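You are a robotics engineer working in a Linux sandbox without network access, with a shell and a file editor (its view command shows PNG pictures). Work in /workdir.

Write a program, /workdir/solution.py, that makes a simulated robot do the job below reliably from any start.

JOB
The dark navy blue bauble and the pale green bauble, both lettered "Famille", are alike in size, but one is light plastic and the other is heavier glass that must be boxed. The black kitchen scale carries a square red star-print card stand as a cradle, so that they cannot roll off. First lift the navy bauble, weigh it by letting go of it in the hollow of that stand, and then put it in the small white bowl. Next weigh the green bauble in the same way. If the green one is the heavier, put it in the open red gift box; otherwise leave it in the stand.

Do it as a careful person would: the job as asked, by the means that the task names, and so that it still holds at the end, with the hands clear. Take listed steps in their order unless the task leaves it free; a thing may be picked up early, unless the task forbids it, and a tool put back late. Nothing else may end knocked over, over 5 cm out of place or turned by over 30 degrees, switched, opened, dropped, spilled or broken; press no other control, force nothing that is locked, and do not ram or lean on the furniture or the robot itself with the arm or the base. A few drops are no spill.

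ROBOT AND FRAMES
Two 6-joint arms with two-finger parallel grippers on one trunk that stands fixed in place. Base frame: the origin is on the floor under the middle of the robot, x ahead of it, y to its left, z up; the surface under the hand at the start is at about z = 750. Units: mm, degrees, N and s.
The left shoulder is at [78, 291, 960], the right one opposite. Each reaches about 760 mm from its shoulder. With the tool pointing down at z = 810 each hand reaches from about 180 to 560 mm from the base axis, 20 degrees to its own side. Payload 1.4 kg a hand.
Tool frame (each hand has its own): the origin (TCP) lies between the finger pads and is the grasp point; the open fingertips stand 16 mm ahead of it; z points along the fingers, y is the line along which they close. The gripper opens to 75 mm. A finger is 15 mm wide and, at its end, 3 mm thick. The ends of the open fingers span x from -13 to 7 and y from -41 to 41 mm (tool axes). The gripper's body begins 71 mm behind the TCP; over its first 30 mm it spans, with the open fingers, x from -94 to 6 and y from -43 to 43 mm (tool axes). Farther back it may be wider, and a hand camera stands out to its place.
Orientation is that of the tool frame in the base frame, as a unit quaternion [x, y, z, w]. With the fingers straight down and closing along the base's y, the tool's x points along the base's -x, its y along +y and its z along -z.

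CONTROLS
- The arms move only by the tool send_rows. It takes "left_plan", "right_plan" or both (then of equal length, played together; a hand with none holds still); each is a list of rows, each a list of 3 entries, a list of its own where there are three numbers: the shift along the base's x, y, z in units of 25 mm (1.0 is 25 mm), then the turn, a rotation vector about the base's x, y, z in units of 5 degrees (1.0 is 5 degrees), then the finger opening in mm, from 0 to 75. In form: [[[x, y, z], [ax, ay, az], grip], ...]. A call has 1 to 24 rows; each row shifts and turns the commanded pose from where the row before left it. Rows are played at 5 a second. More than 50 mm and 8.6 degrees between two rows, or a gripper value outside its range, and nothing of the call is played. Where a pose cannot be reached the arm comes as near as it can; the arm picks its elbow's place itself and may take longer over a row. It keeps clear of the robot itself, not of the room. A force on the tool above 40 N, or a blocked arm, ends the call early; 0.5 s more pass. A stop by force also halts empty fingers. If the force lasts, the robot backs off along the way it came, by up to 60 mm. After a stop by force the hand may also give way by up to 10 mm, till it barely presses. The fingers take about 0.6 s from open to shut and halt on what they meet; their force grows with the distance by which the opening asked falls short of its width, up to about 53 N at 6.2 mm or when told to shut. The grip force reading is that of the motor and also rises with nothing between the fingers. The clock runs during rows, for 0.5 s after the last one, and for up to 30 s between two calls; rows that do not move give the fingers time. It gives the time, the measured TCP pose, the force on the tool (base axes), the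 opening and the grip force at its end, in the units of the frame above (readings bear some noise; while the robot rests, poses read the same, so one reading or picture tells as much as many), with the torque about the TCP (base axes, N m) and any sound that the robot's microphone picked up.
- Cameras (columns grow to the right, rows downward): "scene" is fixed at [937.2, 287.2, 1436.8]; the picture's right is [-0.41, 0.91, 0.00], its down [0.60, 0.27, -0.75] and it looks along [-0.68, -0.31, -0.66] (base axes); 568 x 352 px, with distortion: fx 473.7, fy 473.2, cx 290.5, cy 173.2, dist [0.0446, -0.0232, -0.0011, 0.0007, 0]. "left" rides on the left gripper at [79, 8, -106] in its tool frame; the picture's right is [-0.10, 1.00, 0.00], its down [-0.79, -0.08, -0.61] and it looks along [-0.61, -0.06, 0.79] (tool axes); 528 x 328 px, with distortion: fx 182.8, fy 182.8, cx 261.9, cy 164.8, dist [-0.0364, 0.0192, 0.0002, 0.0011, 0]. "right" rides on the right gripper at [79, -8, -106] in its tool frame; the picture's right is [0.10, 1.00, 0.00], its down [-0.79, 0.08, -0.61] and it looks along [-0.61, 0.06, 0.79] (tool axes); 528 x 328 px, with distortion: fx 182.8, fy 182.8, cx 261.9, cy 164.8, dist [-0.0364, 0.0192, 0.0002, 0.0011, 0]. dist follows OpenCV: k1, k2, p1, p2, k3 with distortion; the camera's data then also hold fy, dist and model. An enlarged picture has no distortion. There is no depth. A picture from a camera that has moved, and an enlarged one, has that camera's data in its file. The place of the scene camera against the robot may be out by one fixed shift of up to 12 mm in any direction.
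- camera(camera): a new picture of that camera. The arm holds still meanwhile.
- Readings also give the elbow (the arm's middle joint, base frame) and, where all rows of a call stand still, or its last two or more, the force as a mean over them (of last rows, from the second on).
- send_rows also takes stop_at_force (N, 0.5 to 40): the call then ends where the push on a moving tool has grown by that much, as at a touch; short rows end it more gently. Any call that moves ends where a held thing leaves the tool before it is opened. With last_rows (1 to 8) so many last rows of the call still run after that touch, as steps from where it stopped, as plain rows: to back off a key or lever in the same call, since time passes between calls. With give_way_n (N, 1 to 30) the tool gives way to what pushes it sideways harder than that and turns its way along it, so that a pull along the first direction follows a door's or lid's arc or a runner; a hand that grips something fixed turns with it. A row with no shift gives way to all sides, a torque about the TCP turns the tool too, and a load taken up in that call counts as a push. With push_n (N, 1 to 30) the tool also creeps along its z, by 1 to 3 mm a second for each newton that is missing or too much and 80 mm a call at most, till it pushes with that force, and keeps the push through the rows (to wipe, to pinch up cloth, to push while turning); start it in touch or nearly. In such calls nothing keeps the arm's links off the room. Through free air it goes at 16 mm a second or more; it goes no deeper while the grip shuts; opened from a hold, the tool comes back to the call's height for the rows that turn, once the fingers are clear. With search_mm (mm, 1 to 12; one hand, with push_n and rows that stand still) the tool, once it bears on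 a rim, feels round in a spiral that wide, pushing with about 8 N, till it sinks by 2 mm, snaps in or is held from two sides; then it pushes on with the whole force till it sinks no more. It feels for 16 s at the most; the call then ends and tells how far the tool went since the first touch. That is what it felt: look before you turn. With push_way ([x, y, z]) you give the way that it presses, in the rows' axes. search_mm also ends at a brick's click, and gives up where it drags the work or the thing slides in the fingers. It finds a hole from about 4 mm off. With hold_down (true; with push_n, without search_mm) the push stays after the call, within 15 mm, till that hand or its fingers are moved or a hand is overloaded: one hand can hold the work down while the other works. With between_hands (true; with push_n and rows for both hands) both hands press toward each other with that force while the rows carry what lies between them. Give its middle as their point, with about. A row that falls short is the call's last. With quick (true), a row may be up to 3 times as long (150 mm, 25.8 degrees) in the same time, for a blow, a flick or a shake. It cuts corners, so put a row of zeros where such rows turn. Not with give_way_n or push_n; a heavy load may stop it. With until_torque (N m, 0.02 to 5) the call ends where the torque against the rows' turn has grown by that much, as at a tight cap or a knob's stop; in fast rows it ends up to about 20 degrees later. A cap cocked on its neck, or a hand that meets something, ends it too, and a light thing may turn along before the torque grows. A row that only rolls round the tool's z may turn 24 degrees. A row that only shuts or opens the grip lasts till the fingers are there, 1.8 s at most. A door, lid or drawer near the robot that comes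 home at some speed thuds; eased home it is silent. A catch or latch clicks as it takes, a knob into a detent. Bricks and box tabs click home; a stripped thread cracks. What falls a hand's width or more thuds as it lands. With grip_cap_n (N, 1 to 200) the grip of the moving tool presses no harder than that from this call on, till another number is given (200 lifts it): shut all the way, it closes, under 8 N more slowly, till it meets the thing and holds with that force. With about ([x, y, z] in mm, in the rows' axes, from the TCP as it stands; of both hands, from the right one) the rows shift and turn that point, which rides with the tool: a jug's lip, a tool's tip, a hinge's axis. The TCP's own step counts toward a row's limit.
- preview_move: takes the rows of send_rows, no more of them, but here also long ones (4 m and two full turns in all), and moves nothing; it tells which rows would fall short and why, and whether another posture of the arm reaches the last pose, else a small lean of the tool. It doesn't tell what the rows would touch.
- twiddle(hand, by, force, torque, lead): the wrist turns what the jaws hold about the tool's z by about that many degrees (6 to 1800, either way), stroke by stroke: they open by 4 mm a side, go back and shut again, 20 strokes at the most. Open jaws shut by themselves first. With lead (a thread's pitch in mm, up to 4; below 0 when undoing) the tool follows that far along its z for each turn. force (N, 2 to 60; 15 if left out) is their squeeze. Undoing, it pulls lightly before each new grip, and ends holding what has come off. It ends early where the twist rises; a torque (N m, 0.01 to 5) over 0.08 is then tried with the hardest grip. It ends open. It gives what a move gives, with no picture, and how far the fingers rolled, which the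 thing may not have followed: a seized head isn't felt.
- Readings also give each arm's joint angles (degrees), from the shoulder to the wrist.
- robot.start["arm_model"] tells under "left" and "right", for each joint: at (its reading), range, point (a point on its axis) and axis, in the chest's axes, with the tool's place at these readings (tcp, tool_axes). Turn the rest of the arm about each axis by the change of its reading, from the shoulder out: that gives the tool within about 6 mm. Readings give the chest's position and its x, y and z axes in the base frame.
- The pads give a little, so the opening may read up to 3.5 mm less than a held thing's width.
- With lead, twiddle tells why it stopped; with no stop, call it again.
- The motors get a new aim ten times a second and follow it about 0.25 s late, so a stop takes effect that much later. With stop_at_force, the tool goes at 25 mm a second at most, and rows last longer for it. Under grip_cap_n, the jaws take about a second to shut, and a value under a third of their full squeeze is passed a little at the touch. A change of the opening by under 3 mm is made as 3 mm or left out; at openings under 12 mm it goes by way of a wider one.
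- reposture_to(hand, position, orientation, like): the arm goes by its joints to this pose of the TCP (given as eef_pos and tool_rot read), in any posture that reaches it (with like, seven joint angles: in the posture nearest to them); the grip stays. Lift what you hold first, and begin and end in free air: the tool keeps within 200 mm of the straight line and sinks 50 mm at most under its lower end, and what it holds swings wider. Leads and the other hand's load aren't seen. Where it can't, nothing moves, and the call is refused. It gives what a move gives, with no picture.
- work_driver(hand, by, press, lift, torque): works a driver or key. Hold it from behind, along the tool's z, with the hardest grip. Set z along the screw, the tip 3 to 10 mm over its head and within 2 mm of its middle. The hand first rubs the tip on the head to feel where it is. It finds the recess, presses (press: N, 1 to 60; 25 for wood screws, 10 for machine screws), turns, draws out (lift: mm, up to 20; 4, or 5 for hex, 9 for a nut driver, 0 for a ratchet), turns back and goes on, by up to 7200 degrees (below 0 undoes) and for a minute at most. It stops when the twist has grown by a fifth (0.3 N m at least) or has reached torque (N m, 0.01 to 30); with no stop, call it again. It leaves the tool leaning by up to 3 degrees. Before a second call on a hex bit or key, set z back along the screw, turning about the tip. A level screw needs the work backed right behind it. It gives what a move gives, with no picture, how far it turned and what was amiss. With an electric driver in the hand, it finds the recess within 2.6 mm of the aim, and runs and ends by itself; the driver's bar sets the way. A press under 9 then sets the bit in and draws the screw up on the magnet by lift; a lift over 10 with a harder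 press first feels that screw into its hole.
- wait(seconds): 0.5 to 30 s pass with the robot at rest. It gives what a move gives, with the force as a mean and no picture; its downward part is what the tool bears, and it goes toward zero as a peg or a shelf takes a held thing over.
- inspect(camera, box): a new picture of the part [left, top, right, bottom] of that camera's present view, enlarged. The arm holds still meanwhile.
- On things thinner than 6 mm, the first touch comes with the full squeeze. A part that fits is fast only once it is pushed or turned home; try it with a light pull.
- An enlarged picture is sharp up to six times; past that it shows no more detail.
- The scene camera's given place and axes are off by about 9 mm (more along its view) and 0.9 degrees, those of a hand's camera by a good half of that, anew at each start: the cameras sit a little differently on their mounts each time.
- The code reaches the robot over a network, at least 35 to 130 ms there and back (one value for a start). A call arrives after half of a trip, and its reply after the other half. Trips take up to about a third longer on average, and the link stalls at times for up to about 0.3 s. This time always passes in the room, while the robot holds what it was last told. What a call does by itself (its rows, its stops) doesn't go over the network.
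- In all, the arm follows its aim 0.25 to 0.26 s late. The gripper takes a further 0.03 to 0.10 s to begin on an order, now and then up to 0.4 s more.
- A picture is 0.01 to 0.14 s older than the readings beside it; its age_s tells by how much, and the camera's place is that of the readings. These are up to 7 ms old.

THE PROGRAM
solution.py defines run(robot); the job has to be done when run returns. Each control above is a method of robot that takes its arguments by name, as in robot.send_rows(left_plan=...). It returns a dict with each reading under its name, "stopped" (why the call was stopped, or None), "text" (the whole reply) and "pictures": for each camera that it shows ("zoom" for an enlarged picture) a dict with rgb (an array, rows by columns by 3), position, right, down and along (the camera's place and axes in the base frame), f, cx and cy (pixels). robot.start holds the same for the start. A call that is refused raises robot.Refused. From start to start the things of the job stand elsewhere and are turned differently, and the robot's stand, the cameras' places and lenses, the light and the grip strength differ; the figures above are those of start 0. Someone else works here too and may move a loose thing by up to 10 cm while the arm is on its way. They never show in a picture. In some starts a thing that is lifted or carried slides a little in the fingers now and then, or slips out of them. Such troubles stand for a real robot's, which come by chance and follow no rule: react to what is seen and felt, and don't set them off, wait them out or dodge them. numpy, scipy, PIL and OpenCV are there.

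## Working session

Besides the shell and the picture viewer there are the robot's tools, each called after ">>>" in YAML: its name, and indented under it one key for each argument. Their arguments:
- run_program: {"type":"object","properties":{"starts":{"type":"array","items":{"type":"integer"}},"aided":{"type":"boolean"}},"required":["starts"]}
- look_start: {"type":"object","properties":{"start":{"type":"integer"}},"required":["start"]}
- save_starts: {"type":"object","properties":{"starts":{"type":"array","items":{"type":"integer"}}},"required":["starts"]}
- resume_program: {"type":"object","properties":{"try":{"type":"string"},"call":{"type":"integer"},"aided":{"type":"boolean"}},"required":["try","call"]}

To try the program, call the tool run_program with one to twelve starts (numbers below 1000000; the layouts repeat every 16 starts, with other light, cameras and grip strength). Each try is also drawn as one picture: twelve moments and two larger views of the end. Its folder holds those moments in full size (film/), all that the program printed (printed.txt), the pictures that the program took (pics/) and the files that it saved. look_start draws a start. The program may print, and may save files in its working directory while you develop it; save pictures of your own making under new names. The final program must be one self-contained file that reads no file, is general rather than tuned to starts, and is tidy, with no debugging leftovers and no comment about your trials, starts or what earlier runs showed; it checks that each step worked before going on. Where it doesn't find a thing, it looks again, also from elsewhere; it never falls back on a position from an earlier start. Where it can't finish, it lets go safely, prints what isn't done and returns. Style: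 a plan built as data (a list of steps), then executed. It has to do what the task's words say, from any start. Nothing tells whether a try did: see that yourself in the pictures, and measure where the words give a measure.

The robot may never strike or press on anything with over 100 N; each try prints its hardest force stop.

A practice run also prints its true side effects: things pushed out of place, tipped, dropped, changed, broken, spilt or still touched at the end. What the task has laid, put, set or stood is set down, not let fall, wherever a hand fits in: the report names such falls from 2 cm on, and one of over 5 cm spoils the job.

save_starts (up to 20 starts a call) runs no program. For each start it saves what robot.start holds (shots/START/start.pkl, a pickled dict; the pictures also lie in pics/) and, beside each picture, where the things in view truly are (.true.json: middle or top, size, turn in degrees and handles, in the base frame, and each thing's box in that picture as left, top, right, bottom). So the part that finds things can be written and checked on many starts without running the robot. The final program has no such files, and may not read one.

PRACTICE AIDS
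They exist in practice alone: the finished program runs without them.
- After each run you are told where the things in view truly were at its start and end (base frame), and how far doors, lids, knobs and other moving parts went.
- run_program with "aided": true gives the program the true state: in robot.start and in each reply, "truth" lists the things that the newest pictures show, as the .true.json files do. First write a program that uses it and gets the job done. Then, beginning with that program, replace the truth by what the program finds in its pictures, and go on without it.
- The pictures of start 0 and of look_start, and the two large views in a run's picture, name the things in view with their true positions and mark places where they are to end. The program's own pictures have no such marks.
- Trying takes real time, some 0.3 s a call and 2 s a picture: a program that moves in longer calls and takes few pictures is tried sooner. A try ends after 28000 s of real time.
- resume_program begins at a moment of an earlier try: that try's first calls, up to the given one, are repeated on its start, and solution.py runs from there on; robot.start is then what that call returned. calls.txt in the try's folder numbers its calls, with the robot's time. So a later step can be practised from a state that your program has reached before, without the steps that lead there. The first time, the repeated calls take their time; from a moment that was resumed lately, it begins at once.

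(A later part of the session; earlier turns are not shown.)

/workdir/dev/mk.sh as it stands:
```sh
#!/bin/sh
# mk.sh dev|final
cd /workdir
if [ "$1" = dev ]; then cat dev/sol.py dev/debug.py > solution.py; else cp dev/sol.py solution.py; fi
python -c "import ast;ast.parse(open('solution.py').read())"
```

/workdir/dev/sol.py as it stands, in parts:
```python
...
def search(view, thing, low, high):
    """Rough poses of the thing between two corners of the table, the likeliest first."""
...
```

```bash
cd /workdir; grep -B16 -A12 "!!.*left the tool" runs/035_start0/printed.txt | cut -c1-170; cat > dev/gs2.py <<'E'
import re,glob,sys,numpy as np
rows=[]
for p in sorted(sum((glob.glob(f'/workdir/runs/{a}*/printed.txt') for a in sys.argv[1:]),[])):
    cur=None;who=None;tr=None
    for l in open(p):
        m=re.search(r'track (.) (navy|green).*tool \[(.*?)\]',l)
        if m: who=m.group(2);tr=[float(x) for x in m.group(3).split()];cur=None;side=m.group(1)
        m=re.search(r'grasp \[.*?\] fit \[(.*?)\] sup \S+ gap (\S+) ff (\S+)',l)
        if m:
            if cur is None: cur=[];rows.append((p.split('/')[-2],who,side,tr,cur))
            cur.append([float(x) for x in m.group(1).split()]+[float(m.group(2)),float(m.group(3))])
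for who in ('navy','green'):
    R=[r for r in rows if r[1]==who and len(r[4])>=3 and r[4][-1][4]>1]
    R.sort(key=lambda r:r[4][-1][4]-r[4][0][4])
    print(who,len(R))
    for r in R[:9]+R[-3:]:
        print('  ',r[0],r[2],'track',r[3][0],r[3][2],'|',' | '.join(f'{g[0]:.0f} {g[2]:.1f} F{g[4]}' for g in r[4]))
E
python dev/gs2.py 033 034 035 036 037 038
```

```text
   [220 234.5] track r green bau [647.8 -45.6 794.3] sup 1.00 tool [ 1.5 -2.2 33. ] true [642. -45. 801.]
       glide [-0.4 -2.8 -6.2] -> [0 1 1] lead [ 0.8 -2.9  1.1]
   [222 235.9] track r green bau [648.5 -44.7 794.3] sup 1.00 tool [-3.4 -0.  30.8] true [642. -45. 801.]
       glide [ 12.7   8.1 -17.9] -> [-4 -5 17] [-3 -3 -2] [3 1 2] [ 1 -1 -3] [-1 -1 -6] lead [-1.7  1.7  0.9]
   [228 242.8] track r green bau [649.1 -43.4 796.7] sup 0.93 tool [-11.1   0.8   3.3] true [642. -45. 801.]
       glide [1.7 1.9 7.9] -> [-2 -1 -3] [1 1 5] [1 2 5] [-1 0 -2] lead [-1.1  0.5 -3.1]
   [233 248.0] track r green bau [647.7 -43.6 796.5] sup 0.99 tool [-4.8 -0.2  5.7] true [642. -45. 801.]
       fingers 67.0 -> 67.0/0.0
       fingers 64.8 -> 63.9/0.0       fingers 61.7 -> 60.9/0.1       fingers 58.7 -> 59.2/6.1
     grasp [-6.   0.8  3.3] fit [-6.   0.8  3.3] sup 0.96 gap 59.2 ff 6.1
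       glide [ 0.  0. 48.] -> [ -1  0 -47] [ -5 -2 -30] [4 2 2] [ -3 -1 -12] [1 1 3] [0 0 2] lead [1.6 2.3 9.3]
     grasp [-4.3 -0.3  2.6] fit [-4.3 -0.3  2.6] sup 1.00 gap 59.2 ff 5.8
   posture right [378.3  79.7 790.8] (32, 18)
   [250 267.9] spot r red card  [372.3  83.9 790.5] sup 1.00 off [ -2.  -14.6 115.7] true [ -3.   -8.  117.5] at [376.   87.  791.5]
   posture right [373.6  85.2 819.5] (32, 20)
   [254 269.7] spot r red card  [373.3  84.2 790.7] sup 1.00 off [-14.3 -13.6 104.8] true [-15.   -8.  106.5] at [376.   87.  791.5]
   !! 256 273.4 stopped in row 5 (right hand): the held thing left the tool; the commanded pose is now the measured one []
       glide [ 14.3  13.6 -48.8] -> [-10 -7 49] [-7 -5 30] lead [0. 0. 0.]
Setback while trying to lay the green bauble in the stand: stopped in row 5 (right hand): the held thing left the tool; the commanded pose is now the measured one.
   posture right [373.3  84.2 790.7] (33, 18)
   [261 276.2] spot r red card  [373.9  82.2 790.7] sup 1.00 off [ -9.5  -7.1 116.5] true [-13.   -2.  122.5] at [376.   87.  791.5]
   posture right [375.1  83.5 819.7] (33, 20)
   [265 277.9] spot r red card  [374.4  83.3 790.7] sup 1.00 off [-14.  -12.3 103.9] true [-16.   -7.  109.5] at [376.   87.  791.5]
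       glide [ 14.   12.3 -47.9] -> [-10 -8 47] [-7 -4 29] [-5 -2 11] [-1 -3 -3] [2 0 1] lead [ 0.6  0.4 -3.2]
     grasp [-5.4  0.6  0.6] fit [-5.4  0.6  0.6] sup 1.00 gap 58.5 ff 3.3
   [272 285.6] track r red card  [376.5  83.  791. ] sup 1.00 off [ 1.2  3.  60.1] true [-1.   5.  62.5] at [376.   87.  791.5]
       glide [-1.2 -3.  -4.1] -> [1 3 1] [-2 -2 -6] [0 0 1] lead [1.5 0.  1.5]
     grasp [-7.5  2.1  2.1] fit [-7.5  2.1  2.1] sup 1.00 gap 58.5 ff 3.3
   [277 289.6] track r red card  [377.   83.  791.1] sup 1.00 off [ 1.3  2.8 56. ] true [-2.   2.  59.5] at [376.   87.  791.5]
navy 74
   033_start5 r track -4.2 6.4 | -4 5.9 F7.4 | -4 5.9 F6.9 | -4 6.0 F6.8 | -4 5.7 F7.4 | -3 6.0 F5.8
   033_start2 l track -3.4 7.1 | -4 4.6 F8.0 | -4 4.7 F7.3 | -0 6.8 F6.5 | -1 6.4 F6.2 | -0 6.8 F6.5
   037_start377539 r track -4.2 5.8 | -5 4.1 F7.4 | -5 3.9 F6.9 | -2 5.5 F6.7 | -2 5.3 F6.1
   037_start883991 l track -3.0 6.0 | -3 3.6 F7.3 | -4 3.5 F7.1 | -1 5.0 F7.1 | -1 5.3 F6.7 | -1 5.3 F6.3
   038_start882781 l track -4.6 5.8 | -4 4.5 F7.5 | -4 4.3 F7.0 | -4 4.5 F7.4 | -4 4.4 F6.5
   035_start0 l track -4.7 7.9 | -5 5.4 F6.5 | -5 5.7 F6.3 | -5 6.0 F7.1 | -1 8.3 F6.0 | -1 8.2 F5.6
   036_start14 r track -4.3 6.2 | -3 6.0 F6.5 | -2 5.6 F6.4 | -2 6.6 F6.5 | -2 7.2 F5.6
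   035_start1 r track -4.0 5.7 | -4 6.6 F7.3 | -4 7.0 F6.9 | -4 6.9 F7.2 | -4 6.6 F6.4
   036_start2 r track -3.0 8.8 | -2 9.7 F7.4 | -1 9.4 F6.9 | -2 10.1 F7.3 | -1 9.4 F6.6
   038_start815263 l track -2.5 6.7 | -3 4.2 F6.2 | -3 4.6 F7.3 | -3 4.6 F7.2 | -3 4.4 F7.1
   037_start725589 r track -3.9 5.2 | -4 4.2 F6.5 | -3 3.8 F7.1 | -3 3.7 F7.3 | -3 3.7 F7.4
   038_start777432 r track -4.6 6.1 | -5 4.5 F5.9 | -5 4.6 F6.6 | -4 4.3 F6.7 | -4 4.5 F7.1
green 71
   035_start0 r track -4.8 5.7 | -6 3.3 F6.1 | -4 2.6 F5.8 | -5 0.6 F3.3 | -8 2.1 F3.3 | -7 1.7 F3.4
   037_start779410 r track -5.0 6.9 | -9 4.3 F6.4 | -8 3.4 F6.9 | -7 0.9 F3.9
   038_start32012 r track -3.5 6.3 | -4 4.2 F6.9 | -5 5.0 F6.4 | -2 0.9 F4.7 | -2 1.3 F4.9 | -2 1.2 F5.0
   033_start2 r track -6.6 6.5 | -6 6.7 F7.9 | -6 6.4 F7.2 | -2 9.6 F6.6 | -2 9.6 F6.6
   034_start9 r track -1.6 8.1 | -2 8.5 F7.5 | -2 8.6 F6.8 | 0 12.7 F6.0 | 0 13.0 F6.3 | 0 12.9 F6.0 | 0 12.8 F6.2
   037_start883991 r track -4.6 8.2 | -6 7.9 F7.1 | -6 8.1 F6.8 | -2 9.7 F6.4 | -2 9.8 F5.8
   033_start4 r track -0.5 5.9 | -3 7.7 F6.9 | -1 6.2 F7.3 | 1 7.9 F7.2 | 0 8.2 F6.8 | -1 11.9 F6.3 | -1 11.0 F6.5 | -1 14.8 F5.8
   038_start815263 r track -4.6 8.0 | -2 6.4 F7.2 | -1 5.7 F7.0 | -1 7.3 F6.2
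   038_start882781 r track -5.4 6.5 | -8 7.3 F8.0 | -8 6.7 F7.4 | -7 3.6 F7.1
   038_start968730 r track -2.1 8.0 | 0 9.3 F6.1 | 0 10.1 F6.2 | 2 6.5 F6.3 | 2 6.5 F6.1 | 3 5.8 F6.8
   037_start779410 r track -4.7 6.7 | -7 4.5 F7.1 | -8 6.0 F7.0 | -6 4.6 F7.2 | -6 5.2 F8.0
   033_start1 r track -4.8 7.7 | -4 7.8 F6.6 | -3 5.5 F7.0 | -12 11.8 F6.9 | -10 11.0 F7.6
```

```bash
cd /workdir; sh dev/mk.sh final; cmp solution.py dev/sol.py && wc -l solution.py; tail -52 solution.py; python -c "
import random
random.seed(77)
print([16*random.randrange(100,62000)+k for k in range(16)])
print([16*random.randrange(100,62000)+k for k in range(16)])"
```

```text
1114 solution.py
        return not self.green_is_heavier()


@dataclass(frozen=True)
class Step:
    words: str
    action: Callable
    things: tuple = ()
    only_if: Callable = None


CLEAR_HANDS = Step("take the hands clear", Job.clear_hands)
PLAN = [
    Step("get the hands and their cameras ready", Job.prepare),
    Step("lay the navy bauble in the stand", Job.put, (NAVY, STAND)),
    Step("weigh the navy bauble", Job.weigh, (NAVY,)),
    Step("put the navy bauble in the bowl", Job.put, (NAVY, BOWL)),
    Step("lay the green bauble in the stand", Job.put, (GREEN, STAND)),
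    Step("weigh the green bauble", Job.weigh, (GREEN,)),
    Step("put the green bauble in the box if it is the heavier", Job.put, (GREEN, BOX),
         only_if=Job.green_is_heavier),
    Step("leave the green bauble in the stand if it is not the heavier", Job.confirm, (GREEN, STAND),
         only_if=Job.green_is_not_heavier),
    Step("see that the navy bauble is in the bowl", Job.confirm, (NAVY, BOWL)),
    CLEAR_HANDS,
]


def perform(job, step):
    """Carry out one step, trying again after a setback. Tells whether it was done."""
    for _ in range(ATTEMPTS):
        try:
            step.action(job, *step.things)
            return True
        except (Setback, job.robot.Refused) as setback:
            print(f"Setback while trying to {step.words}: {setback}.")
        except Mishap as mishap:
            print(f"Giving up while trying to {step.words}: {mishap}.")
            break
    return False


def run(robot):
    job = Job(robot)
    for number, step in enumerate(PLAN):
        if step.only_if and not step.only_if(job):
            continue
        if not perform(job, step):
            perform(job, CLEAR_HANDS)
            print("Not done: " + "; ".join(later.words for later in PLAN[number:-1] or [step]) + ".")
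            return
        print(f"Done: {step.words}.")
[839520, 266593, 343330, 208499, 253764, 204101, 864118, 986903, 122248, 308121, 500970, 586603, 642636, 250973, 154142, 584495]
[662880, 694833, 526530, 4147, 894052, 295141, 31334, 877607, 522904, 182665, 832538, 854475, 202124, 533565, 877902, 409039]
```

>>> run_program:
  starts: [839520,266593,343330,208499,253764,204101,864118,986903,122248,308121,500970,586603]

```text
start 839520: the program ran to its end; ended at 329 s after 319 calls; force stops 0; side effects: none; picture: runs/039_start839520/film.png
truly, at the start (base frame, mm): bauble middle [541.0, -47.0, 814.0], turned -27.0 degrees; red star-print card stand top [381.0, 81.0, 785.0], turned -93.0 degrees; bead bowl top [368.0, 269.0, 754.0], turned 99.0 degrees; bauble middle [642.0, -45.0, 801.0], turned -32.0 degrees; gift box top [373.0, -99.0, 754.0], turned -7.0 degrees; gift box middle [373.0, -99.0, 786.0], turned -7.0 degrees; christmas disc price card middle [377.0, -234.0, 787.0], turned -72.0 degrees; kitchen scale tare button middle [277.0, 26.0, 774.0], slid to -0.0 (shut 0.0, open 2.0); star-print card stand middle [381.0, 81.0, 781.0], turned -90.0 degrees; kitchen scale middle [363.0, 80.0, 761.0], turned -90.0 degrees; bauble cap middle [557.0, -15.0, 823.0], turned -27.0 degrees; acrylic disc middle [444.0, -287.0, 751.0], turned -52.0 degrees; weighing bowl middle [368.0, 269.0, 774.0], turned 99.0 degrees; bauble middle [570.0, -153.0, 787.0], turned -32.0 degrees; bauble middle [553.0, -223.0, 790.0], turned -33.0 degrees; bauble cap middle [573.0, -193.0, 797.0], turned -33.0 degrees
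truly, at the end (base frame, mm): bauble middle [367.0, 268.0, 783.0], turned -22.0 degrees; red star-print card stand top [381.0, 85.0, 784.0], turned -94.0 degrees; bead bowl top [368.0, 271.0, 754.0], turned 98.0 degrees; bauble middle [381.0, -100.0, 782.0], turned -67.0 degrees; bauble cap middle [380.0, 302.0, 776.0], turned -22.0 degrees; weighing bowl middle [368.0, 271.0, 774.0], turned 98.0 degrees; christmas disc price card middle [377.0, -234.0, 787.0], turned -72.0 degrees; acrylic disc middle [367.0, -353.0, 751.0], turned -60.0 degrees; wooden peg middle [263.0, -413.0, 746.0], turned -90.0 degrees; acrylic disc middle [444.0, -287.0, 751.0], turned -52.0 degrees; acrylic disc middle [400.0, -456.0, 751.0], turned -70.0 degrees; acrylic disc middle [469.0, -391.0, 751.0], turned -62.0 degrees; eighteen euro price card middle [335.0, -548.0, 753.0], turned -86.0 degrees; gift box middle [373.0, -99.0, 786.0], turned -7.0 degrees; star-print card stand middle [381.0, 85.0, 781.0], turned -91.0 degrees; bauble cap middle [443.0, -579.0, 830.0], turned -56.0 degrees
truly, parts that move: kitchen scale tare button slides from 0 (shut) to 2 (open) mm: -0 at the start, -0 to -0 on the way, -0 at the end
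Done: get the hands and their cameras ready.
Done: lay the navy bauble in the stand.
With the navy bauble the scale shows 24 g.
Done: weigh the navy bauble.
Done: put the navy bauble in the bowl.
Done: lay the green bauble in the stand.
With the green bauble the scale shows 28 g.
Done: weigh the green bauble.
Done: put the green bauble in the box if it is the heavier.
Done: see that the navy bauble is in the bowl.
Done: take the hands clear.

start 266593: the program ran to its end; ended at 300 s after 286 calls; force stops 0; side effects: none; picture: runs/039_start266593/film.png
truly, at the start (base frame, mm): bauble middle [491.0, -47.0, 814.0], turned -27.0 degrees; red star-print card stand top [331.0, 81.0, 785.0], turned -93.0 degrees; bead bowl top [299.0, 285.0, 754.0], turned -68.0 degrees; bauble middle [592.0, -45.0, 801.0], turned -32.0 degrees; gift box top [340.0, -109.0, 754.0], turned 86.0 degrees; gift box middle [340.0, -109.0, 786.0], turned 86.0 degrees; christmas disc price card middle [327.0, -234.0, 787.0], turned -72.0 degrees; kitchen scale tare button middle [227.0, 26.0, 774.0], slid to -0.0 (shut 0.0, open 2.0); star-print card stand middle [331.0, 81.0, 781.0], turned -90.0 degrees; bauble cap middle [507.0, -15.0, 823.0], turned -27.0 degrees; kitchen scale middle [313.0, 80.0, 761.0], turned -90.0 degrees; bauble middle [520.0, -153.0, 787.0], turned -32.0 degrees; bauble middle [503.0, -223.0, 790.0], turned -33.0 degrees; bauble cap middle [523.0, -193.0, 797.0], turned -33.0 degrees; acrylic disc middle [394.0, -287.0, 751.0], turned -52.0 degrees; bauble cap middle [538.0, -123.0, 794.0], turned -32.0 degrees
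truly, at the end (base frame, mm): bauble middle [300.0, 288.0, 785.0], turned -12.0 degrees; red star-print card stand top [329.0, 86.0, 784.0], turned -93.0 degrees; bead bowl top [299.0, 285.0, 754.0], turned -68.0 degrees; bauble middle [359.0, -106.0, 782.0], turned -61.0 degrees; gift box top [340.0, -109.0, 754.0], turned 86.0 degrees; bauble cap middle [307.0, 323.0, 797.0], turned -12.0 degrees; weighing bowl middle [299.0, 285.0, 774.0], turned -68.0 degrees; christmas disc price card middle [327.0, -234.0, 787.0], turned -72.0 degrees; acrylic disc middle [317.0, -353.0, 751.0], turned -60.0 degrees; wooden peg middle [213.0, -413.0, 746.0], turned -90.0 degrees; acrylic disc middle [394.0, -287.0, 751.0], turned -52.0 degrees; acrylic disc middle [350.0, -456.0, 751.0], turned -70.0 degrees; acrylic disc middle [419.0, -391.0, 751.0], turned -62.0 degrees; bauble middle [504.0, -303.0, 789.0], turned -36.0 degrees; gift box middle [340.0, -109.0, 786.0], turned 86.0 degrees; bauble middle [503.0, -223.0, 790.0], turned -33.0 degrees
truly, parts that move: kitchen scale tare button slides from 0 (shut) to 2 (open) mm: -0 at the start, -0 to -0 on the way, -0 at the end
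Done: get the hands and their cameras ready.
Done: lay the navy bauble in the stand.
With the navy bauble the scale shows 24 g.
Done: weigh the navy bauble.
Done: put the navy bauble in the bowl.
Done: lay the green bauble in the stand.
With the green bauble the scale shows 28 g.
Done: weigh the green bauble.
Done: put the green bauble in the box if it is the heavier.
Done: see that the navy bauble is in the bowl.
Done: take the hands clear.

start 343330: the program ran to its end; ended at 293 s after 298 calls; force stops 0; side effects: none; picture: runs/039_start343330/film.png
truly, at the start (base frame, mm): bauble middle [491.0, -46.0, 814.0], turned -27.0 degrees; red star-print card stand top [331.0, 81.0, 785.0], turned -93.0 degrees; bead bowl top [304.0, 298.0, 754.0], turned 104.0 degrees; bauble middle [592.0, -45.0, 801.0], turned -32.0 degrees; gift box top [345.0, -97.0, 754.0], turned -94.0 degrees; gift box middle [345.0, -97.0, 786.0], turned -94.0 degrees; christmas disc price card middle [327.0, -234.0, 787.0], turned -72.0 degrees; star-print card stand middle [331.0, 81.0, 781.0], turned -90.0 degrees; kitchen scale tare button middle [227.0, 26.0, 774.0], slid to -0.0 (shut 0.0, open 2.0); kitchen scale middle [313.0, 80.0, 761.0], turned -90.0 degrees; bauble cap middle [507.0, -15.0, 823.0], turned -27.0 degrees; acrylic disc middle [394.0, -287.0, 751.0], turned -52.0 degrees; bauble middle [520.0, -153.0, 787.0], turned -32.0 degrees; bauble middle [503.0, -223.0, 790.0], turned -33.0 degrees; bauble cap middle [523.0, -193.0, 797.0], turned -33.0 degrees; bauble cap middle [538.0, -123.0, 794.0], turned -32.0 degrees
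truly, at the end (base frame, mm): bauble middle [305.0, 301.0, 785.0], turned -26.0 degrees; red star-print card stand top [328.0, 83.0, 784.0], turned -93.0 degrees; bead bowl top [304.0, 298.0, 754.0], turned 104.0 degrees; bauble middle [355.0, -99.0, 782.0], turned -70.0 degrees; bauble cap middle [322.0, 332.0, 797.0], turned -26.0 degrees; weighing bowl middle [304.0, 298.0, 774.0], turned 104.0 degrees; christmas disc price card middle [327.0, -234.0, 787.0], turned -72.0 degrees; acrylic disc middle [317.0, -353.0, 751.0], turned -60.0 degrees; wooden peg middle [213.0, -413.0, 746.0], turned -90.0 degrees; acrylic disc middle [394.0, -287.0, 751.0], turned -52.0 degrees; acrylic disc middle [350.0, -456.0, 751.0], turned -70.0 degrees; acrylic disc middle [419.0, -391.0, 751.0], turned -62.0 degrees; bauble middle [504.0, -303.0, 789.0], turned -36.0 degrees; bauble middle [503.0, -223.0, 790.0], turned -33.0 degrees; bauble cap middle [526.0, -273.0, 795.0], turned -36.0 degrees; bauble cap middle [393.0, -579.0, 830.0], turned -56.0 degrees
truly, parts that move: kitchen scale tare button slides from 0 (shut) to 2 (open) mm: -0 at the start, -0 to -0 on the way, -0 at the end
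Done: get the hands and their cameras ready.
Done: lay the navy bauble in the stand.
With the navy bauble the scale shows 24 g.
Done: weigh the navy bauble.
Done: put the navy bauble in the bowl.
Setback while trying to lay the green bauble in the stand: stopped in row 10 (right hand): the held thing left the tool; the commanded pose is now the measured one.
Done: lay the green bauble in the stand.
With the green bauble the scale shows 28 g.
Done: weigh the green bauble.
Done: put the green bauble in the box if it is the heavier.
Done: see that the navy bauble is in the bowl.
Done: take the hands clear.

start 208499: the program ran to its end; ended at 354 s after 419 calls; force stops 0; side effects: none; picture: runs/039_start208499/film.png
truly, at the start (base frame, mm): bauble middle [441.0, -47.0, 814.0], turned -27.0 degrees; red star-print card stand top [281.0, 81.0, 785.0], turned -93.0 degrees; bead bowl top [310.0, 233.0, 754.0], turned 5.0 degrees; bauble middle [542.0, -45.0, 801.0], turned -32.0 degrees; gift box top [245.0, -85.0, 754.0], turned -67.0 degrees; star-print card stand middle [281.0, 81.0, 781.0], turned -90.0 degrees; bauble cap middle [343.0, -579.0, 830.0], turned -56.0 degrees; weighing bowl middle [310.0, 233.0, 774.0], turned 5.0 degrees; kitchen scale middle [263.0, 80.0, 761.0], turned -90.0 degrees; bauble middle [329.0, -572.0, 797.0], turned -56.0 degrees; acrylic disc middle [300.0, -456.0, 751.0], turned -70.0 degrees; bauble cap middle [449.0, -531.0, 831.0], turned -60.0 degrees; acrylic disc middle [267.0, -353.0, 751.0], turned -60.0 degrees; bauble cap middle [464.0, 101.0, 795.0], turned -25.0 degrees; eighteen euro price card middle [235.0, -548.0, 753.0], turned -86.0 degrees; speckled card stand middle [339.0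, -560.0, 761.0], turned -89.0 degrees
truly, at the end (base frame, mm): bauble middle [307.0, 234.0, 784.0], turned -13.0 degrees; red star-print card stand top [278.0, 81.0, 785.0], turned -93.0 degrees; bead bowl top [310.0, 233.0, 754.0], turned 5.0 degrees; bauble middle [231.0, -71.0, 782.0], turned 53.0 degrees; gift box top [245.0, -86.0, 754.0], turned -67.0 degrees; bauble cap middle [314.0, 270.0, 791.0], turned -13.0 degrees; christmas disc price card middle [277.0, -234.0, 787.0], turned -72.0 degrees; weighing bowl middle [310.0, 233.0, 774.0], turned 5.0 degrees; acrylic disc middle [267.0, -353.0, 751.0], turned -60.0 degrees; acrylic disc middle [344.0, -287.0, 751.0], turned -52.0 degrees; acrylic disc middle [369.0, -391.0, 751.0], turned -62.0 degrees; bauble middle [454.0, -303.0, 789.0], turned -36.0 degrees; acrylic disc middle [300.0, -456.0, 751.0], turned -70.0 degrees; bauble cap middle [476.0, -273.0, 795.0], turned -36.0 degrees; wooden peg middle [163.0, -413.0, 746.0], turned -90.0 degrees; bauble middle [453.0, -223.0, 790.0], turned -33.0 degrees
truly, parts that move: kitchen scale tare button slides from 0 (shut) to 2 (open) mm: -0 at the start, -0 to -0 on the way, -0 at the end
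Done: get the hands and their cameras ready.
Done: lay the navy bauble in the stand.
With the navy bauble the scale shows 24 g.
Done: weigh the navy bauble.
Done: put the navy bauble in the bowl.
Done: lay the green bauble in the stand.
With the green bauble the scale shows 28 g.
Done: weigh the green bauble.
Done: put the green bauble in the box if it is the heavier.
Done: see that the navy bauble is in the bowl.
Done: take the hands clear.

start 253764: the program ran to its end; ended at 359 s after 342 calls; force stops 0; side effects: none; picture: runs/039_start253764/film.png
truly, at the start (base frame, mm): bauble middle [541.0, -46.0, 814.0], turned -27.0 degrees; red star-print card stand top [381.0, 81.0, 785.0], turned -93.0 degrees; bead bowl top [348.0, 286.0, 754.0], turned 122.0 degrees; bauble middle [642.0, -45.0, 801.0], turned -32.0 degrees; bauble cap middle [443.0, -579.0, 830.0], turned -56.0 degrees; bauble middle [429.0, -572.0, 797.0], turned -56.0 degrees; eighteen euro price card middle [335.0, -548.0, 753.0], turned -86.0 degrees; acrylic disc middle [400.0, -456.0, 751.0], turned -70.0 degrees; speckled card stand middle [439.0, -560.0, 761.0], turned -89.0 degrees; wooden peg middle [263.0, -413.0, 746.0], turned -90.0 degrees; bauble cap middle [549.0, -531.0, 831.0], turned -60.0 degrees; acrylic disc middle [367.0, -353.0, 751.0], turned -60.0 degrees; bauble cap middle [442.0, -695.0, 831.0], turned -64.0 degrees; bauble middle [541.0, -515.0, 797.0], turned -60.0 degrees; acrylic disc middle [469.0, -391.0, 751.0], turned -62.0 degrees; bauble middle [430.0, -688.0, 797.0], turned -64.0 degrees
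truly, at the end (base frame, mm): bauble middle [338.0, 286.0, 783.0], turned -15.0 degrees; red star-print card stand top [378.0, 83.0, 785.0], turned -93.0 degrees; bead bowl top [348.0, 287.0, 754.0], turned 122.0 degrees; bauble middle [337.0, -80.0, 782.0], turned -53.0 degrees; gift box top [335.0, -79.0, 754.0], turned -82.0 degrees; bauble cap middle [349.0, 320.0, 775.0], turned -15.0 degrees; weighing bowl middle [348.0, 287.0, 774.0], turned 122.0 degrees; christmas disc price card middle [377.0, -234.0, 787.0], turned -72.0 degrees; acrylic disc middle [367.0, -353.0, 751.0], turned -60.0 degrees; wooden peg middle [263.0, -413.0, 746.0], turned -90.0 degrees; acrylic disc middle [444.0, -287.0, 751.0], turned -52.0 degrees; acrylic disc middle [400.0, -456.0, 751.0], turned -70.0 degrees; acrylic disc middle [469.0, -391.0, 751.0], turned -62.0 degrees; eighteen euro price card middle [335.0, -548.0, 753.0], turned -86.0 degrees; gift box middle [335.0, -79.0, 786.0], turned -82.0 degrees; star-print card stand middle [378.0, 83.0, 781.0], turned -90.0 degrees
truly, parts that move: kitchen scale tare button slides from 0 (shut) to 2 (open) mm: -0 at the start, -0 to -0 on the way, -0 at the end
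Done: get the hands and their cameras ready.
Done: lay the navy bauble in the stand.
With the navy bauble the scale shows 24 g.
Done: weigh the navy bauble.
Done: put the navy bauble in the bowl.
Done: lay the green bauble in the stand.
With the green bauble the scale shows 28 g.
Done: weigh the green bauble.
Done: put the green bauble in the box if it is the heavier.
Done: see that the navy bauble is in the bowl.
Done: take the hands clear.

start 204101: the program ran to its end; ended at 309 s after 298 calls; force stops 0; side effects: none; picture: runs/039_start204101/film.png
truly, at the start (base frame, mm): bauble middle [491.0, -46.0, 814.0], turned -27.0 degrees; red star-print card stand top [331.0, 81.0, 785.0], turned -93.0 degrees; bead bowl top [337.0, 268.0, 754.0], turned -38.0 degrees; bauble middle [592.0, -45.0, 801.0], turned -32.0 degrees; star-print card stand middle [331.0, 81.0, 781.0], turned -90.0 degrees; kitchen scale middle [313.0, 80.0, 761.0], turned -90.0 degrees; bauble cap middle [393.0, -579.0, 830.0], turned -56.0 degrees; acrylic disc middle [350.0, -456.0, 751.0], turned -70.0 degrees; kitchen scale tare button middle [227.0, 26.0, 774.0], slid to -0.0 (shut 0.0, open 2.0); wooden peg middle [213.0, -413.0, 746.0], turned -90.0 degrees; bauble middle [379.0, -572.0, 797.0], turned -56.0 degrees; weighing bowl middle [337.0, 268.0, 774.0], turned -38.0 degrees; eighteen euro price card middle [285.0, -548.0, 753.0], turned -86.0 degrees; acrylic disc middle [317.0, -353.0, 751.0], turned -60.0 degrees; speckled card stand middle [389.0, -560.0, 761.0], turned -89.0 degrees; acrylic disc middle [419.0, -391.0, 751.0], turned -62.0 degrees
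truly, at the end (base frame, mm): bauble middle [337.0, 269.0, 784.0], turned -25.0 degrees; red star-print card stand top [329.0, 87.0, 784.0], turned -93.0 degrees; bead bowl top [337.0, 270.0, 754.0], turned -40.0 degrees; bauble middle [306.0, -103.0, 782.0], turned -35.0 degrees; gift box top [304.0, -105.0, 754.0], turned 29.0 degrees; bauble cap middle [353.0, 302.0, 787.0], turned -25.0 degrees; christmas disc price card middle [327.0, -234.0, 787.0], turned -72.0 degrees; weighing bowl middle [337.0, 270.0, 774.0], turned -40.0 degrees; acrylic disc middle [317.0, -353.0, 751.0], turned -60.0 degrees; wooden peg middle [213.0, -413.0, 746.0], turned -90.0 degrees; acrylic disc middle [394.0, -287.0, 751.0], turned -52.0 degrees; acrylic disc middle [350.0, -456.0, 751.0], turned -70.0 degrees; acrylic disc middle [419.0, -391.0, 751.0], turned -62.0 degrees; bauble middle [504.0, -303.0, 789.0], turned -36.0 degrees; gift box middle [304.0, -105.0, 786.0], turned 29.0 degrees; bauble middle [503.0, -223.0, 790.0], turned -33.0 degrees
truly, parts that move: kitchen scale tare button slides from 0 (shut) to 2 (open) mm: -0 at the start, -0 to -0 on the way, -0 at the end
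Done: get the hands and their cameras ready.
Done: lay the navy bauble in the stand.
With the navy bauble the scale shows 24 g.
Done: weigh the navy bauble.
Done: put the navy bauble in the bowl.
Done: lay the green bauble in the stand.
With the green bauble the scale shows 28 g.
Done: weigh the green bauble.
Done: put the green bauble in the box if it is the heavier.
Done: see that the navy bauble is in the bowl.
Done: take the hands clear.

start 864118: the program ran to its end; ended at 283 s after 283 calls; force stops 0; side effects: none; picture: runs/039_start864118/film.png
truly, at the start (base frame, mm): bauble middle [491.0, -47.0, 814.0], turned -27.0 degrees; red star-print card stand top [331.0, 81.0, 785.0], turned -93.0 degrees; bead bowl top [321.0, 270.0, 754.0], turned 87.0 degrees; bauble middle [592.0, -45.0, 801.0], turned -32.0 degrees; gift box top [308.0, -106.0, 754.0], turned 171.0 degrees; bauble cap middle [393.0, -579.0, 830.0], turned -56.0 degrees; bauble middle [379.0, -572.0, 797.0], turned -56.0 degrees; weighing bowl middle [321.0, 270.0, 774.0], turned 87.0 degrees; bauble cap middle [499.0, -531.0, 831.0], turned -60.0 degrees; speckled card stand middle [389.0, -560.0, 761.0], turned -89.0 degrees; acrylic disc middle [350.0, -456.0, 751.0], turned -70.0 degrees; star-print card stand middle [331.0, 81.0, 781.0], turned -90.0 degrees; eighteen euro price card middle [285.0, -548.0, 753.0], turned -86.0 degrees; bauble middle [491.0, -515.0, 797.0], turned -60.0 degrees; kitchen scale middle [313.0, 80.0, 761.0], turned -90.0 degrees; bauble cap middle [392.0, -695.0, 831.0], turned -64.0 degrees
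truly, at the end (base frame, mm): bauble middle [313.0, 269.0, 783.0], turned -20.0 degrees; red star-print card stand top [329.0, 84.0, 784.0], turned -95.0 degrees; bead bowl top [321.0, 270.0, 754.0], turned 87.0 degrees; bauble middle [316.0, -110.0, 782.0], turned -73.0 degrees; gift box top [308.0, -106.0, 754.0], turned 171.0 degrees; bauble cap middle [327.0, 303.0, 775.0], turned -20.0 degrees; weighing bowl middle [321.0, 270.0, 774.0], turned 87.0 degrees; christmas disc price card middle [327.0, -234.0, 787.0], turned -72.0 degrees; acrylic disc middle [317.0, -353.0, 751.0], turned -60.0 degrees; wooden peg middle [213.0, -413.0, 746.0], turned -90.0 degrees; acrylic disc middle [394.0, -287.0, 751.0], turned -52.0 degrees; acrylic disc middle [350.0, -456.0, 751.0], turned -70.0 degrees; acrylic disc middle [419.0, -391.0, 751.0], turned -62.0 degrees; bauble middle [504.0, -303.0, 789.0], turned -36.0 degrees; gift box middle [308.0, -106.0, 786.0], turned 171.0 degrees; bauble middle [503.0, -223.0, 790.0], turned -33.0 degrees
truly, parts that move: kitchen scale tare button slides from 0 (shut) to 2 (open) mm: -0 at the start, -0 to -0 on the way, -0 at the end
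Done: get the hands and their cameras ready.
Done: lay the navy bauble in the stand.
With the navy bauble the scale shows 24 g.
Done: weigh the navy bauble.
Done: put the navy bauble in the bowl.
Done: lay the green bauble in the stand.
With the green bauble the scale shows 28 g.
Done: weigh the green bauble.
Done: put the green bauble in the box if it is the heavier.
Done: see that the navy bauble is in the bowl.
Done: take the hands clear.

start 986903: the program ran to its end; ended at 315 s after 303 calls; force stops 0; side effects: none; picture: runs/039_start986903/film.png
truly, at the start (base frame, mm): bauble middle [491.0, -97.0, 814.0], turned -27.0 degrees; red star-print card stand top [331.0, 31.0, 785.0], turned -93.0 degrees; bead bowl top [306.0, 210.0, 754.0], turned 101.0 degrees; bauble middle [592.0, -95.0, 801.0], turned -32.0 degrees; gift box top [312.0, -161.0, 754.0], turned 88.0 degrees; bauble cap middle [393.0, -629.0, 830.0], turned -56.0 degrees; star-print card stand middle [331.0, 31.0, 781.0], turned -90.0 degrees; bauble middle [379.0, -622.0, 797.0], turned -56.0 degrees; kitchen scale middle [313.0, 30.0, 761.0], turned -90.0 degrees; acrylic disc middle [350.0, -506.0, 751.0], turned -70.0 degrees; eighteen euro price card middle [285.0, -598.0, 753.0], turned -86.0 degrees; weighing bowl middle [306.0, 210.0, 774.0], turned 101.0 degrees; speckled card stand middle [389.0, -610.0, 761.0], turned -89.0 degrees; bauble cap middle [499.0, -581.0, 831.0], turned -60.0 degrees; kitchen scale tare button middle [227.0, -24.0, 774.0], slid to -0.0 (shut 0.0, open 2.0); bauble middle [491.0, -565.0, 797.0], turned -60.0 degrees
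truly, at the end (base frame, mm): bauble middle [304.0, 212.0, 785.0], turned -28.0 degrees; red star-print card stand top [329.0, 32.0, 785.0], turned -93.0 degrees; bead bowl top [306.0, 210.0, 754.0], turned 101.0 degrees; bauble middle [321.0, -160.0, 782.0], turned -59.0 degrees; gift box top [312.0, -161.0, 754.0], turned 88.0 degrees; christmas disc price card middle [327.0, -284.0, 787.0], turned -72.0 degrees; bauble cap middle [321.0, 244.0, 794.0], turned -28.0 degrees; weighing bowl middle [306.0, 210.0, 774.0], turned 101.0 degrees; acrylic disc middle [317.0, -403.0, 751.0], turned -60.0 degrees; acrylic disc middle [394.0, -337.0, 751.0], turned -52.0 degrees; gift box middle [312.0, -161.0, 786.0], turned 88.0 degrees; wooden peg middle [213.0, -463.0, 746.0], turned -90.0 degrees; acrylic disc middle [419.0, -441.0, 751.0], turned -62.0 degrees; bauble cap middle [338.0, -136.0, 760.0], turned -59.0 degrees; bauble middle [504.0, -353.0, 789.0], turned -36.0 degrees; acrylic disc middle [350.0, -506.0, 751.0], turned -70.0 degrees
truly, parts that move: kitchen scale tare button slides from 0 (shut) to 2 (open) mm: -0 at the start, -0 to -0 on the way, -0 at the end
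Done: get the hands and their cameras ready.
Done: lay the navy bauble in the stand.
With the navy bauble the scale shows 24 g.
Done: weigh the navy bauble.
Done: put the navy bauble in the bowl.
Done: lay the green bauble in the stand.
With the green bauble the scale shows 28 g.
Done: weigh the green bauble.
Done: put the green bauble in the box if it is the heavier.
Done: see that the navy bauble is in the bowl.
Done: take the hands clear.

start 122248: the program ran to its end; ended at 312 s after 404 calls; force stops 0; side effects: none; picture: runs/039_start122248/film.png
truly, at the start (base frame, mm): bauble middle [441.0, -47.0, 814.0], turned -27.0 degrees; red star-print card stand top [281.0, 81.0, 785.0], turned -93.0 degrees; bead bowl top [273.0, 263.0, 754.0], turned -29.0 degrees; bauble middle [542.0, -45.0, 801.0], turned -32.0 degrees; gift box top [248.0, -101.0, 754.0], turned 78.0 degrees; star-print card stand middle [281.0, 81.0, 781.0], turned -90.0 degrees; gift box middle [248.0, -101.0, 786.0], turned 78.0 degrees; kitchen scale middle [263.0, 80.0, 761.0], turned -90.0 degrees; christmas disc price card middle [277.0, -234.0, 787.0], turned -72.0 degrees; bauble cap middle [457.0, -15.0, 823.0], turned -27.0 degrees; bauble cap middle [464.0, 101.0, 795.0], turned -25.0 degrees; bauble middle [449.0, 70.0, 786.0], turned -25.0 degrees; weighing bowl middle [273.0, 263.0, 774.0], turned -29.0 degrees; bauble middle [470.0, -153.0, 787.0], turned -32.0 degrees; bauble cap middle [488.0, -123.0, 794.0], turned -32.0 degrees; bauble cap middle [473.0, -193.0, 797.0], turned -33.0 degrees
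truly, at the end (base frame, mm): bauble middle [272.0, 263.0, 783.0], turned -16.0 degrees; red star-print card stand top [279.0, 83.0, 784.0], turned -94.0 degrees; bead bowl top [274.0, 265.0, 754.0], turned -26.0 degrees; bauble middle [250.0, -84.0, 782.0], turned 9.0 degrees; bauble cap middle [281.0, 298.0, 776.0], turned -16.0 degrees; christmas disc price card middle [277.0, -234.0, 787.0], turned -72.0 degrees; weighing bowl middle [274.0, 265.0, 774.0], turned -26.0 degrees; acrylic disc middle [267.0, -353.0, 751.0], turned -60.0 degrees; acrylic disc middle [344.0, -287.0, 751.0], turned -52.0 degrees; acrylic disc middle [369.0, -391.0, 751.0], turned -62.0 degrees; bauble middle [454.0, -303.0, 789.0], turned -36.0 degrees; acrylic disc middle [300.0, -456.0, 751.0], turned -70.0 degrees; bauble cap middle [476.0, -273.0, 795.0], turned -36.0 degrees; wooden peg middle [163.0, -413.0, 746.0], turned -90.0 degrees; bauble middle [453.0, -223.0, 790.0], turned -33.0 degrees; bauble cap middle [511.0, -284.0, 831.0], turned -41.0 degrees
truly, parts that move: kitchen scale tare button slides from 0 (shut) to 2 (open) mm: -0 at the start, -0 to -0 on the way, -0 at the end
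Done: get the hands and their cameras ready.
Done: lay the navy bauble in the stand.
With the navy bauble the scale shows 24 g.
Done: weigh the navy bauble.
Done: put the navy bauble in the bowl.
Done: lay the green bauble in the stand.
With the green bauble the scale shows 28 g.
Done: weigh the green bauble.
Done: put the green bauble in the box if it is the heavier.
Done: see that the navy bauble is in the bowl.
Done: take the hands clear.

start 308121: the program ran to its end; ended at 329 s after 321 calls; force stops 0; side effects: none; picture: runs/039_start308121/film.png
truly, at the start (base frame, mm): bauble middle [491.0, -47.0, 814.0], turned -27.0 degrees; red star-print card stand top [331.0, 81.0, 785.0], turned -93.0 degrees; bead bowl top [327.0, 247.0, 754.0], turned 152.0 degrees; bauble middle [592.0, -45.0, 801.0], turned -32.0 degrees; gift box top [295.0, -106.0, 754.0], turned -166.0 degrees; bauble cap middle [393.0, -579.0, 830.0], turned -56.0 degrees; bauble middle [379.0, -572.0, 797.0], turned -56.0 degrees; bauble cap middle [499.0, -531.0, 831.0], turned -60.0 degrees; speckled card stand middle [389.0, -560.0, 761.0], turned -89.0 degrees; acrylic disc middle [350.0, -456.0, 751.0], turned -70.0 degrees; eighteen euro price card middle [285.0, -548.0, 753.0], turned -86.0 degrees; bauble middle [491.0, -515.0, 797.0], turned -60.0 degrees; bauble cap middle [392.0, -695.0, 831.0], turned -64.0 degrees; bauble middle [380.0, -688.0, 797.0], turned -64.0 degrees; bauble cap middle [495.0, -662.0, 831.0], turned -66.0 degrees; acrylic disc middle [419.0, -391.0, 751.0], turned -62.0 degrees
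truly, at the end (base frame, mm): bauble middle [324.0, 248.0, 783.0], turned -29.0 degrees; red star-print card stand top [328.0, 86.0, 784.0], turned -93.0 degrees; bead bowl top [328.0, 249.0, 754.0], turned 152.0 degrees; bauble middle [305.0, -102.0, 782.0], turned -46.0 degrees; gift box top [295.0, -106.0, 754.0], turned -166.0 degrees; christmas disc price card middle [327.0, -234.0, 787.0], turned -72.0 degrees; bauble cap middle [342.0, 279.0, 774.0], turned -29.0 degrees; weighing bowl middle [328.0, 249.0, 774.0], turned 152.0 degrees; acrylic disc middle [317.0, -353.0, 751.0], turned -60.0 degrees; wooden peg middle [213.0, -413.0, 746.0], turned -90.0 degrees; acrylic disc middle [394.0, -287.0, 751.0], turned -52.0 degrees; acrylic disc middle [350.0, -456.0, 751.0], turned -70.0 degrees; acrylic disc middle [419.0, -391.0, 751.0], turned -62.0 degrees; bauble middle [504.0, -303.0, 789.0], turned -36.0 degrees; gift box middle [295.0, -106.0, 786.0], turned -166.0 degrees; bauble middle [503.0, -223.0, 790.0], turned -33.0 degrees
truly, parts that move: kitchen scale tare button slides from 0 (shut) to 2 (open) mm: -0 at the start, -0 to -0 on the way, -0 at the end
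Done: get the hands and their cameras ready.
Done: lay the navy bauble in the stand.
With the navy bauble the scale shows 24 g.
Done: weigh the navy bauble.
Done: put the navy bauble in the bowl.
Done: lay the green bauble in the stand.
With the green bauble the scale shows 28 g.
Done: weigh the green bauble.
Done: put the green bauble in the box if it is the heavier.
Done: see that the navy bauble is in the bowl.
Done: take the hands clear.

start 500970: the program ran to its end; ended at 286 s after 291 calls; force stops 0; side effects: none; picture: runs/039_start500970/film.png
truly, at the start (base frame, mm): bauble middle [491.0, -46.0, 814.0], turned -27.0 degrees; red star-print card stand top [331.0, 81.0, 785.0], turned -93.0 degrees; bead bowl top [365.0, 238.0, 754.0], turned -8.0 degrees; bauble middle [592.0, -45.0, 801.0], turned -32.0 degrees; gift box top [318.0, -87.0, 754.0], turned 26.0 degrees; star-print card stand middle [331.0, 81.0, 781.0], turned -90.0 degrees; bauble cap middle [393.0, -579.0, 830.0], turned -56.0 degrees; kitchen scale middle [313.0, 80.0, 761.0], turned -90.0 degrees; bauble middle [379.0, -572.0, 797.0], turned -56.0 degrees; acrylic disc middle [350.0, -456.0, 751.0], turned -70.0 degrees; wooden peg middle [213.0, -413.0, 746.0], turned -90.0 degrees; weighing bowl middle [365.0, 238.0, 774.0], turned -8.0 degrees; eighteen euro price card middle [285.0, -548.0, 753.0], turned -86.0 degrees; acrylic disc middle [317.0, -353.0, 751.0], turned -60.0 degrees; kitchen scale tare button middle [227.0, 26.0, 774.0], slid to -0.0 (shut 0.0, open 2.0); speckled card stand middle [389.0, -560.0, 761.0], turned -89.0 degrees
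truly, at the end (base frame, mm): bauble middle [363.0, 239.0, 784.0], turned -23.0 degrees; red star-print card stand top [330.0, 85.0, 784.0], turned -93.0 degrees; bead bowl top [366.0, 240.0, 754.0], turned -9.0 degrees; bauble middle [330.0, -78.0, 782.0], turned -35.0 degrees; gift box top [318.0, -87.0, 754.0], turned 25.0 degrees; christmas disc price card middle [327.0, -234.0, 787.0], turned -72.0 degrees; bauble cap middle [378.0, 273.0, 785.0], turned -23.0 degrees; acrylic disc middle [317.0, -353.0, 751.0], turned -60.0 degrees; weighing bowl middle [366.0, 240.0, 774.0], turned -9.0 degrees; wooden peg middle [213.0, -413.0, 746.0], turned -90.0 degrees; acrylic disc middle [394.0, -287.0, 751.0], turned -52.0 degrees; acrylic disc middle [350.0, -456.0, 751.0], turned -70.0 degrees; acrylic disc middle [419.0, -391.0, 751.0], turned -62.0 degrees; bauble middle [504.0, -303.0, 789.0], turned -36.0 degrees; bauble cap middle [393.0, -579.0, 830.0], turned -56.0 degrees; bauble cap middle [526.0, -273.0, 795.0], turned -36.0 degrees
truly, parts that move: kitchen scale tare button slides from 0 (shut) to 2 (open) mm: -0 at the start, -0 to -0 on the way, -0 at the end
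Done: get the hands and their cameras ready.
Done: lay the navy bauble in the stand.
With the navy bauble the scale shows 24 g.
Done: weigh the navy bauble.
Done: put the navy bauble in the bowl.
Done: lay the green bauble in the stand.
With the green bauble the scale shows 28 g.
Done: weigh the green bauble.
Done: put the green bauble in the box if it is the heavier.
Done: see that the navy bauble is in the bowl.
Done: take the hands clear.

start 586603: the program ran to its end; ended at 311 s after 293 calls; force stops 0; side effects: none; picture: runs/039_start586603/film.png
truly, at the start (base frame, mm): bauble middle [491.0, -47.0, 814.0], turned -27.0 degrees; red star-print card stand top [331.0, 81.0, 785.0], turned -93.0 degrees; bead bowl top [322.0, 248.0, 754.0], turned 44.0 degrees; bauble middle [592.0, -45.0, 801.0], turned -32.0 degrees; gift box top [344.0, -99.0, 754.0], turned -74.0 degrees; gift box middle [344.0, -99.0, 786.0], turned -74.0 degrees; weighing bowl middle [322.0, 248.0, 774.0], turned 44.0 degrees; star-print card stand middle [331.0, 81.0, 781.0], turned -90.0 degrees; christmas disc price card middle [327.0, -234.0, 787.0], turned -72.0 degrees; kitchen scale middle [313.0, 80.0, 761.0], turned -90.0 degrees; bauble cap middle [514.0, 101.0, 795.0], turned -25.0 degrees; kitchen scale tare button middle [227.0, 26.0, 774.0], slid to -0.0 (shut 0.0, open 2.0); bauble cap middle [507.0, -15.0, 823.0], turned -27.0 degrees; bauble middle [499.0, 70.0, 786.0], turned -25.0 degrees; bauble middle [520.0, -153.0, 787.0], turned -32.0 degrees; bauble cap middle [523.0, -193.0, 797.0], turned -33.0 degrees
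truly, at the end (base frame, mm): bauble middle [322.0, 248.0, 784.0], turned -30.0 degrees; red star-print card stand top [328.0, 86.0, 784.0], turned -94.0 degrees; bead bowl top [323.0, 250.0, 754.0], turned 43.0 degrees; bauble middle [347.0, -98.0, 782.0], turned -43.0 degrees; gift box top [344.0, -99.0, 754.0], turned -74.0 degrees; bauble cap middle [340.0, 280.0, 783.0], turned -30.0 degrees; christmas disc price card middle [327.0, -234.0, 787.0], turned -72.0 degrees; weighing bowl middle [323.0, 250.0, 774.0], turned 43.0 degrees; acrylic disc middle [317.0, -353.0, 751.0], turned -60.0 degrees; acrylic disc middle [394.0, -287.0, 751.0], turned -52.0 degrees; wooden peg middle [213.0, -413.0, 746.0], turned -90.0 degrees; acrylic disc middle [350.0, -456.0, 751.0], turned -70.0 degrees; acrylic disc middle [419.0, -391.0, 751.0], turned -62.0 degrees; bauble middle [504.0, -303.0, 789.0], turned -36.0 degrees; bauble middle [503.0, -223.0, 790.0], turned -33.0 degrees; bauble cap middle [526.0, -273.0, 795.0], turned -36.0 degrees
truly, parts that move: kitchen scale tare button slides from 0 (shut) to 2 (open) mm: -0 at the start, -0 to -0 on the way, -0 at the end
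Done: get the hands and their cameras ready.
Done: lay the navy bauble in the stand.
With the navy bauble the scale shows 24 g.
Done: weigh the navy bauble.
Done: put the navy bauble in the bowl.
Done: lay the green bauble in the stand.
With the green bauble the scale shows 28 g.
Done: weigh the green bauble.
Done: put the green bauble in the box if it is the heavier.
Done: see that the navy bauble is in the bowl.
Done: take the hands clear.
```

```bash
cd /workdir; cmp solution.py dev/sol.py && cmp solution.py runs/039_start586603/solution.py && echo "same file as tried"; ls -d runs/04* 2>/dev/null; for r in runs/039_*; do echo "$(basename $r) done=$(grep -c '^Done' $r/printed.txt) setbacks=$(grep -c 'Setback\|Giving\|Not done' $r/printed.txt) $(awk '{print $NF}' $r/calls.txt | sort | uniq -c | awk '{printf "%s:%s ",$2,$1}')"; done; ls runs/039_start343330/film; python - <<'E'
import cv2,glob,numpy as np
ims=[]
for r in sorted(glob.glob('runs/039_*')):
    f=cv2.imread(r+'/film.png'); im=cv2.resize(f[400:600,960:1280],(480,300),interpolation=cv2.INTER_CUBIC)
    cv2.putText(im,r.split('start')[1],(5,292),0,0.7,(0,255,255),2); ims.append(im)
cv2.imwrite('dev/m1.png',np.vstack([np.hstack(ims[i:i+3]) for i in range(0,12,3)]))
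E
```

```text
same file as tried
039_start122248 done=9 setbacks=0 camera:29 inspect:77 preview_move:113 send_rows:169 wait:16 
039_start204101 done=9 setbacks=0 camera:25 inspect:71 preview_move:19 send_rows:179 wait:4 
039_start208499 done=9 setbacks=0 camera:29 inspect:82 preview_move:113 send_rows:179 wait:16 
039_start253764 done=9 setbacks=0 camera:27 inspect:80 preview_move:21 send_rows:204 wait:10 
039_start266593 done=9 setbacks=0 camera:25 inspect:68 preview_move:19 send_rows:170 wait:4 
039_start308121 done=9 setbacks=0 camera:25 inspect:75 preview_move:19 send_rows:198 wait:4 
039_start343330 done=9 setbacks=1 camera:25 inspect:71 preview_move:20 send_rows:178 wait:4 
039_start500970 done=9 setbacks=0 camera:25 inspect:70 preview_move:19 send_rows:173 wait:4 
039_start586603 done=9 setbacks=0 camera:26 inspect:71 preview_move:20 send_rows:169 wait:7 
039_start839520 done=9 setbacks=0 camera:26 inspect:75 preview_move:20 send_rows:191 wait:7 
039_start864118 done=9 setbacks=0 camera:25 inspect:67 preview_move:19 send_rows:168 wait:4 
039_start986903 done=9 setbacks=0 camera:25 inspect:72 preview_move:19 send_rows:183 wait:4 
00_0s.png
01_7s.png
02_18s.png
03_42s.png
04_66s.png
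05_92s.png
06_110s.png
07_139s.png
08_170s.png
09_212s.png
10_249s.png
11_293s.png
```

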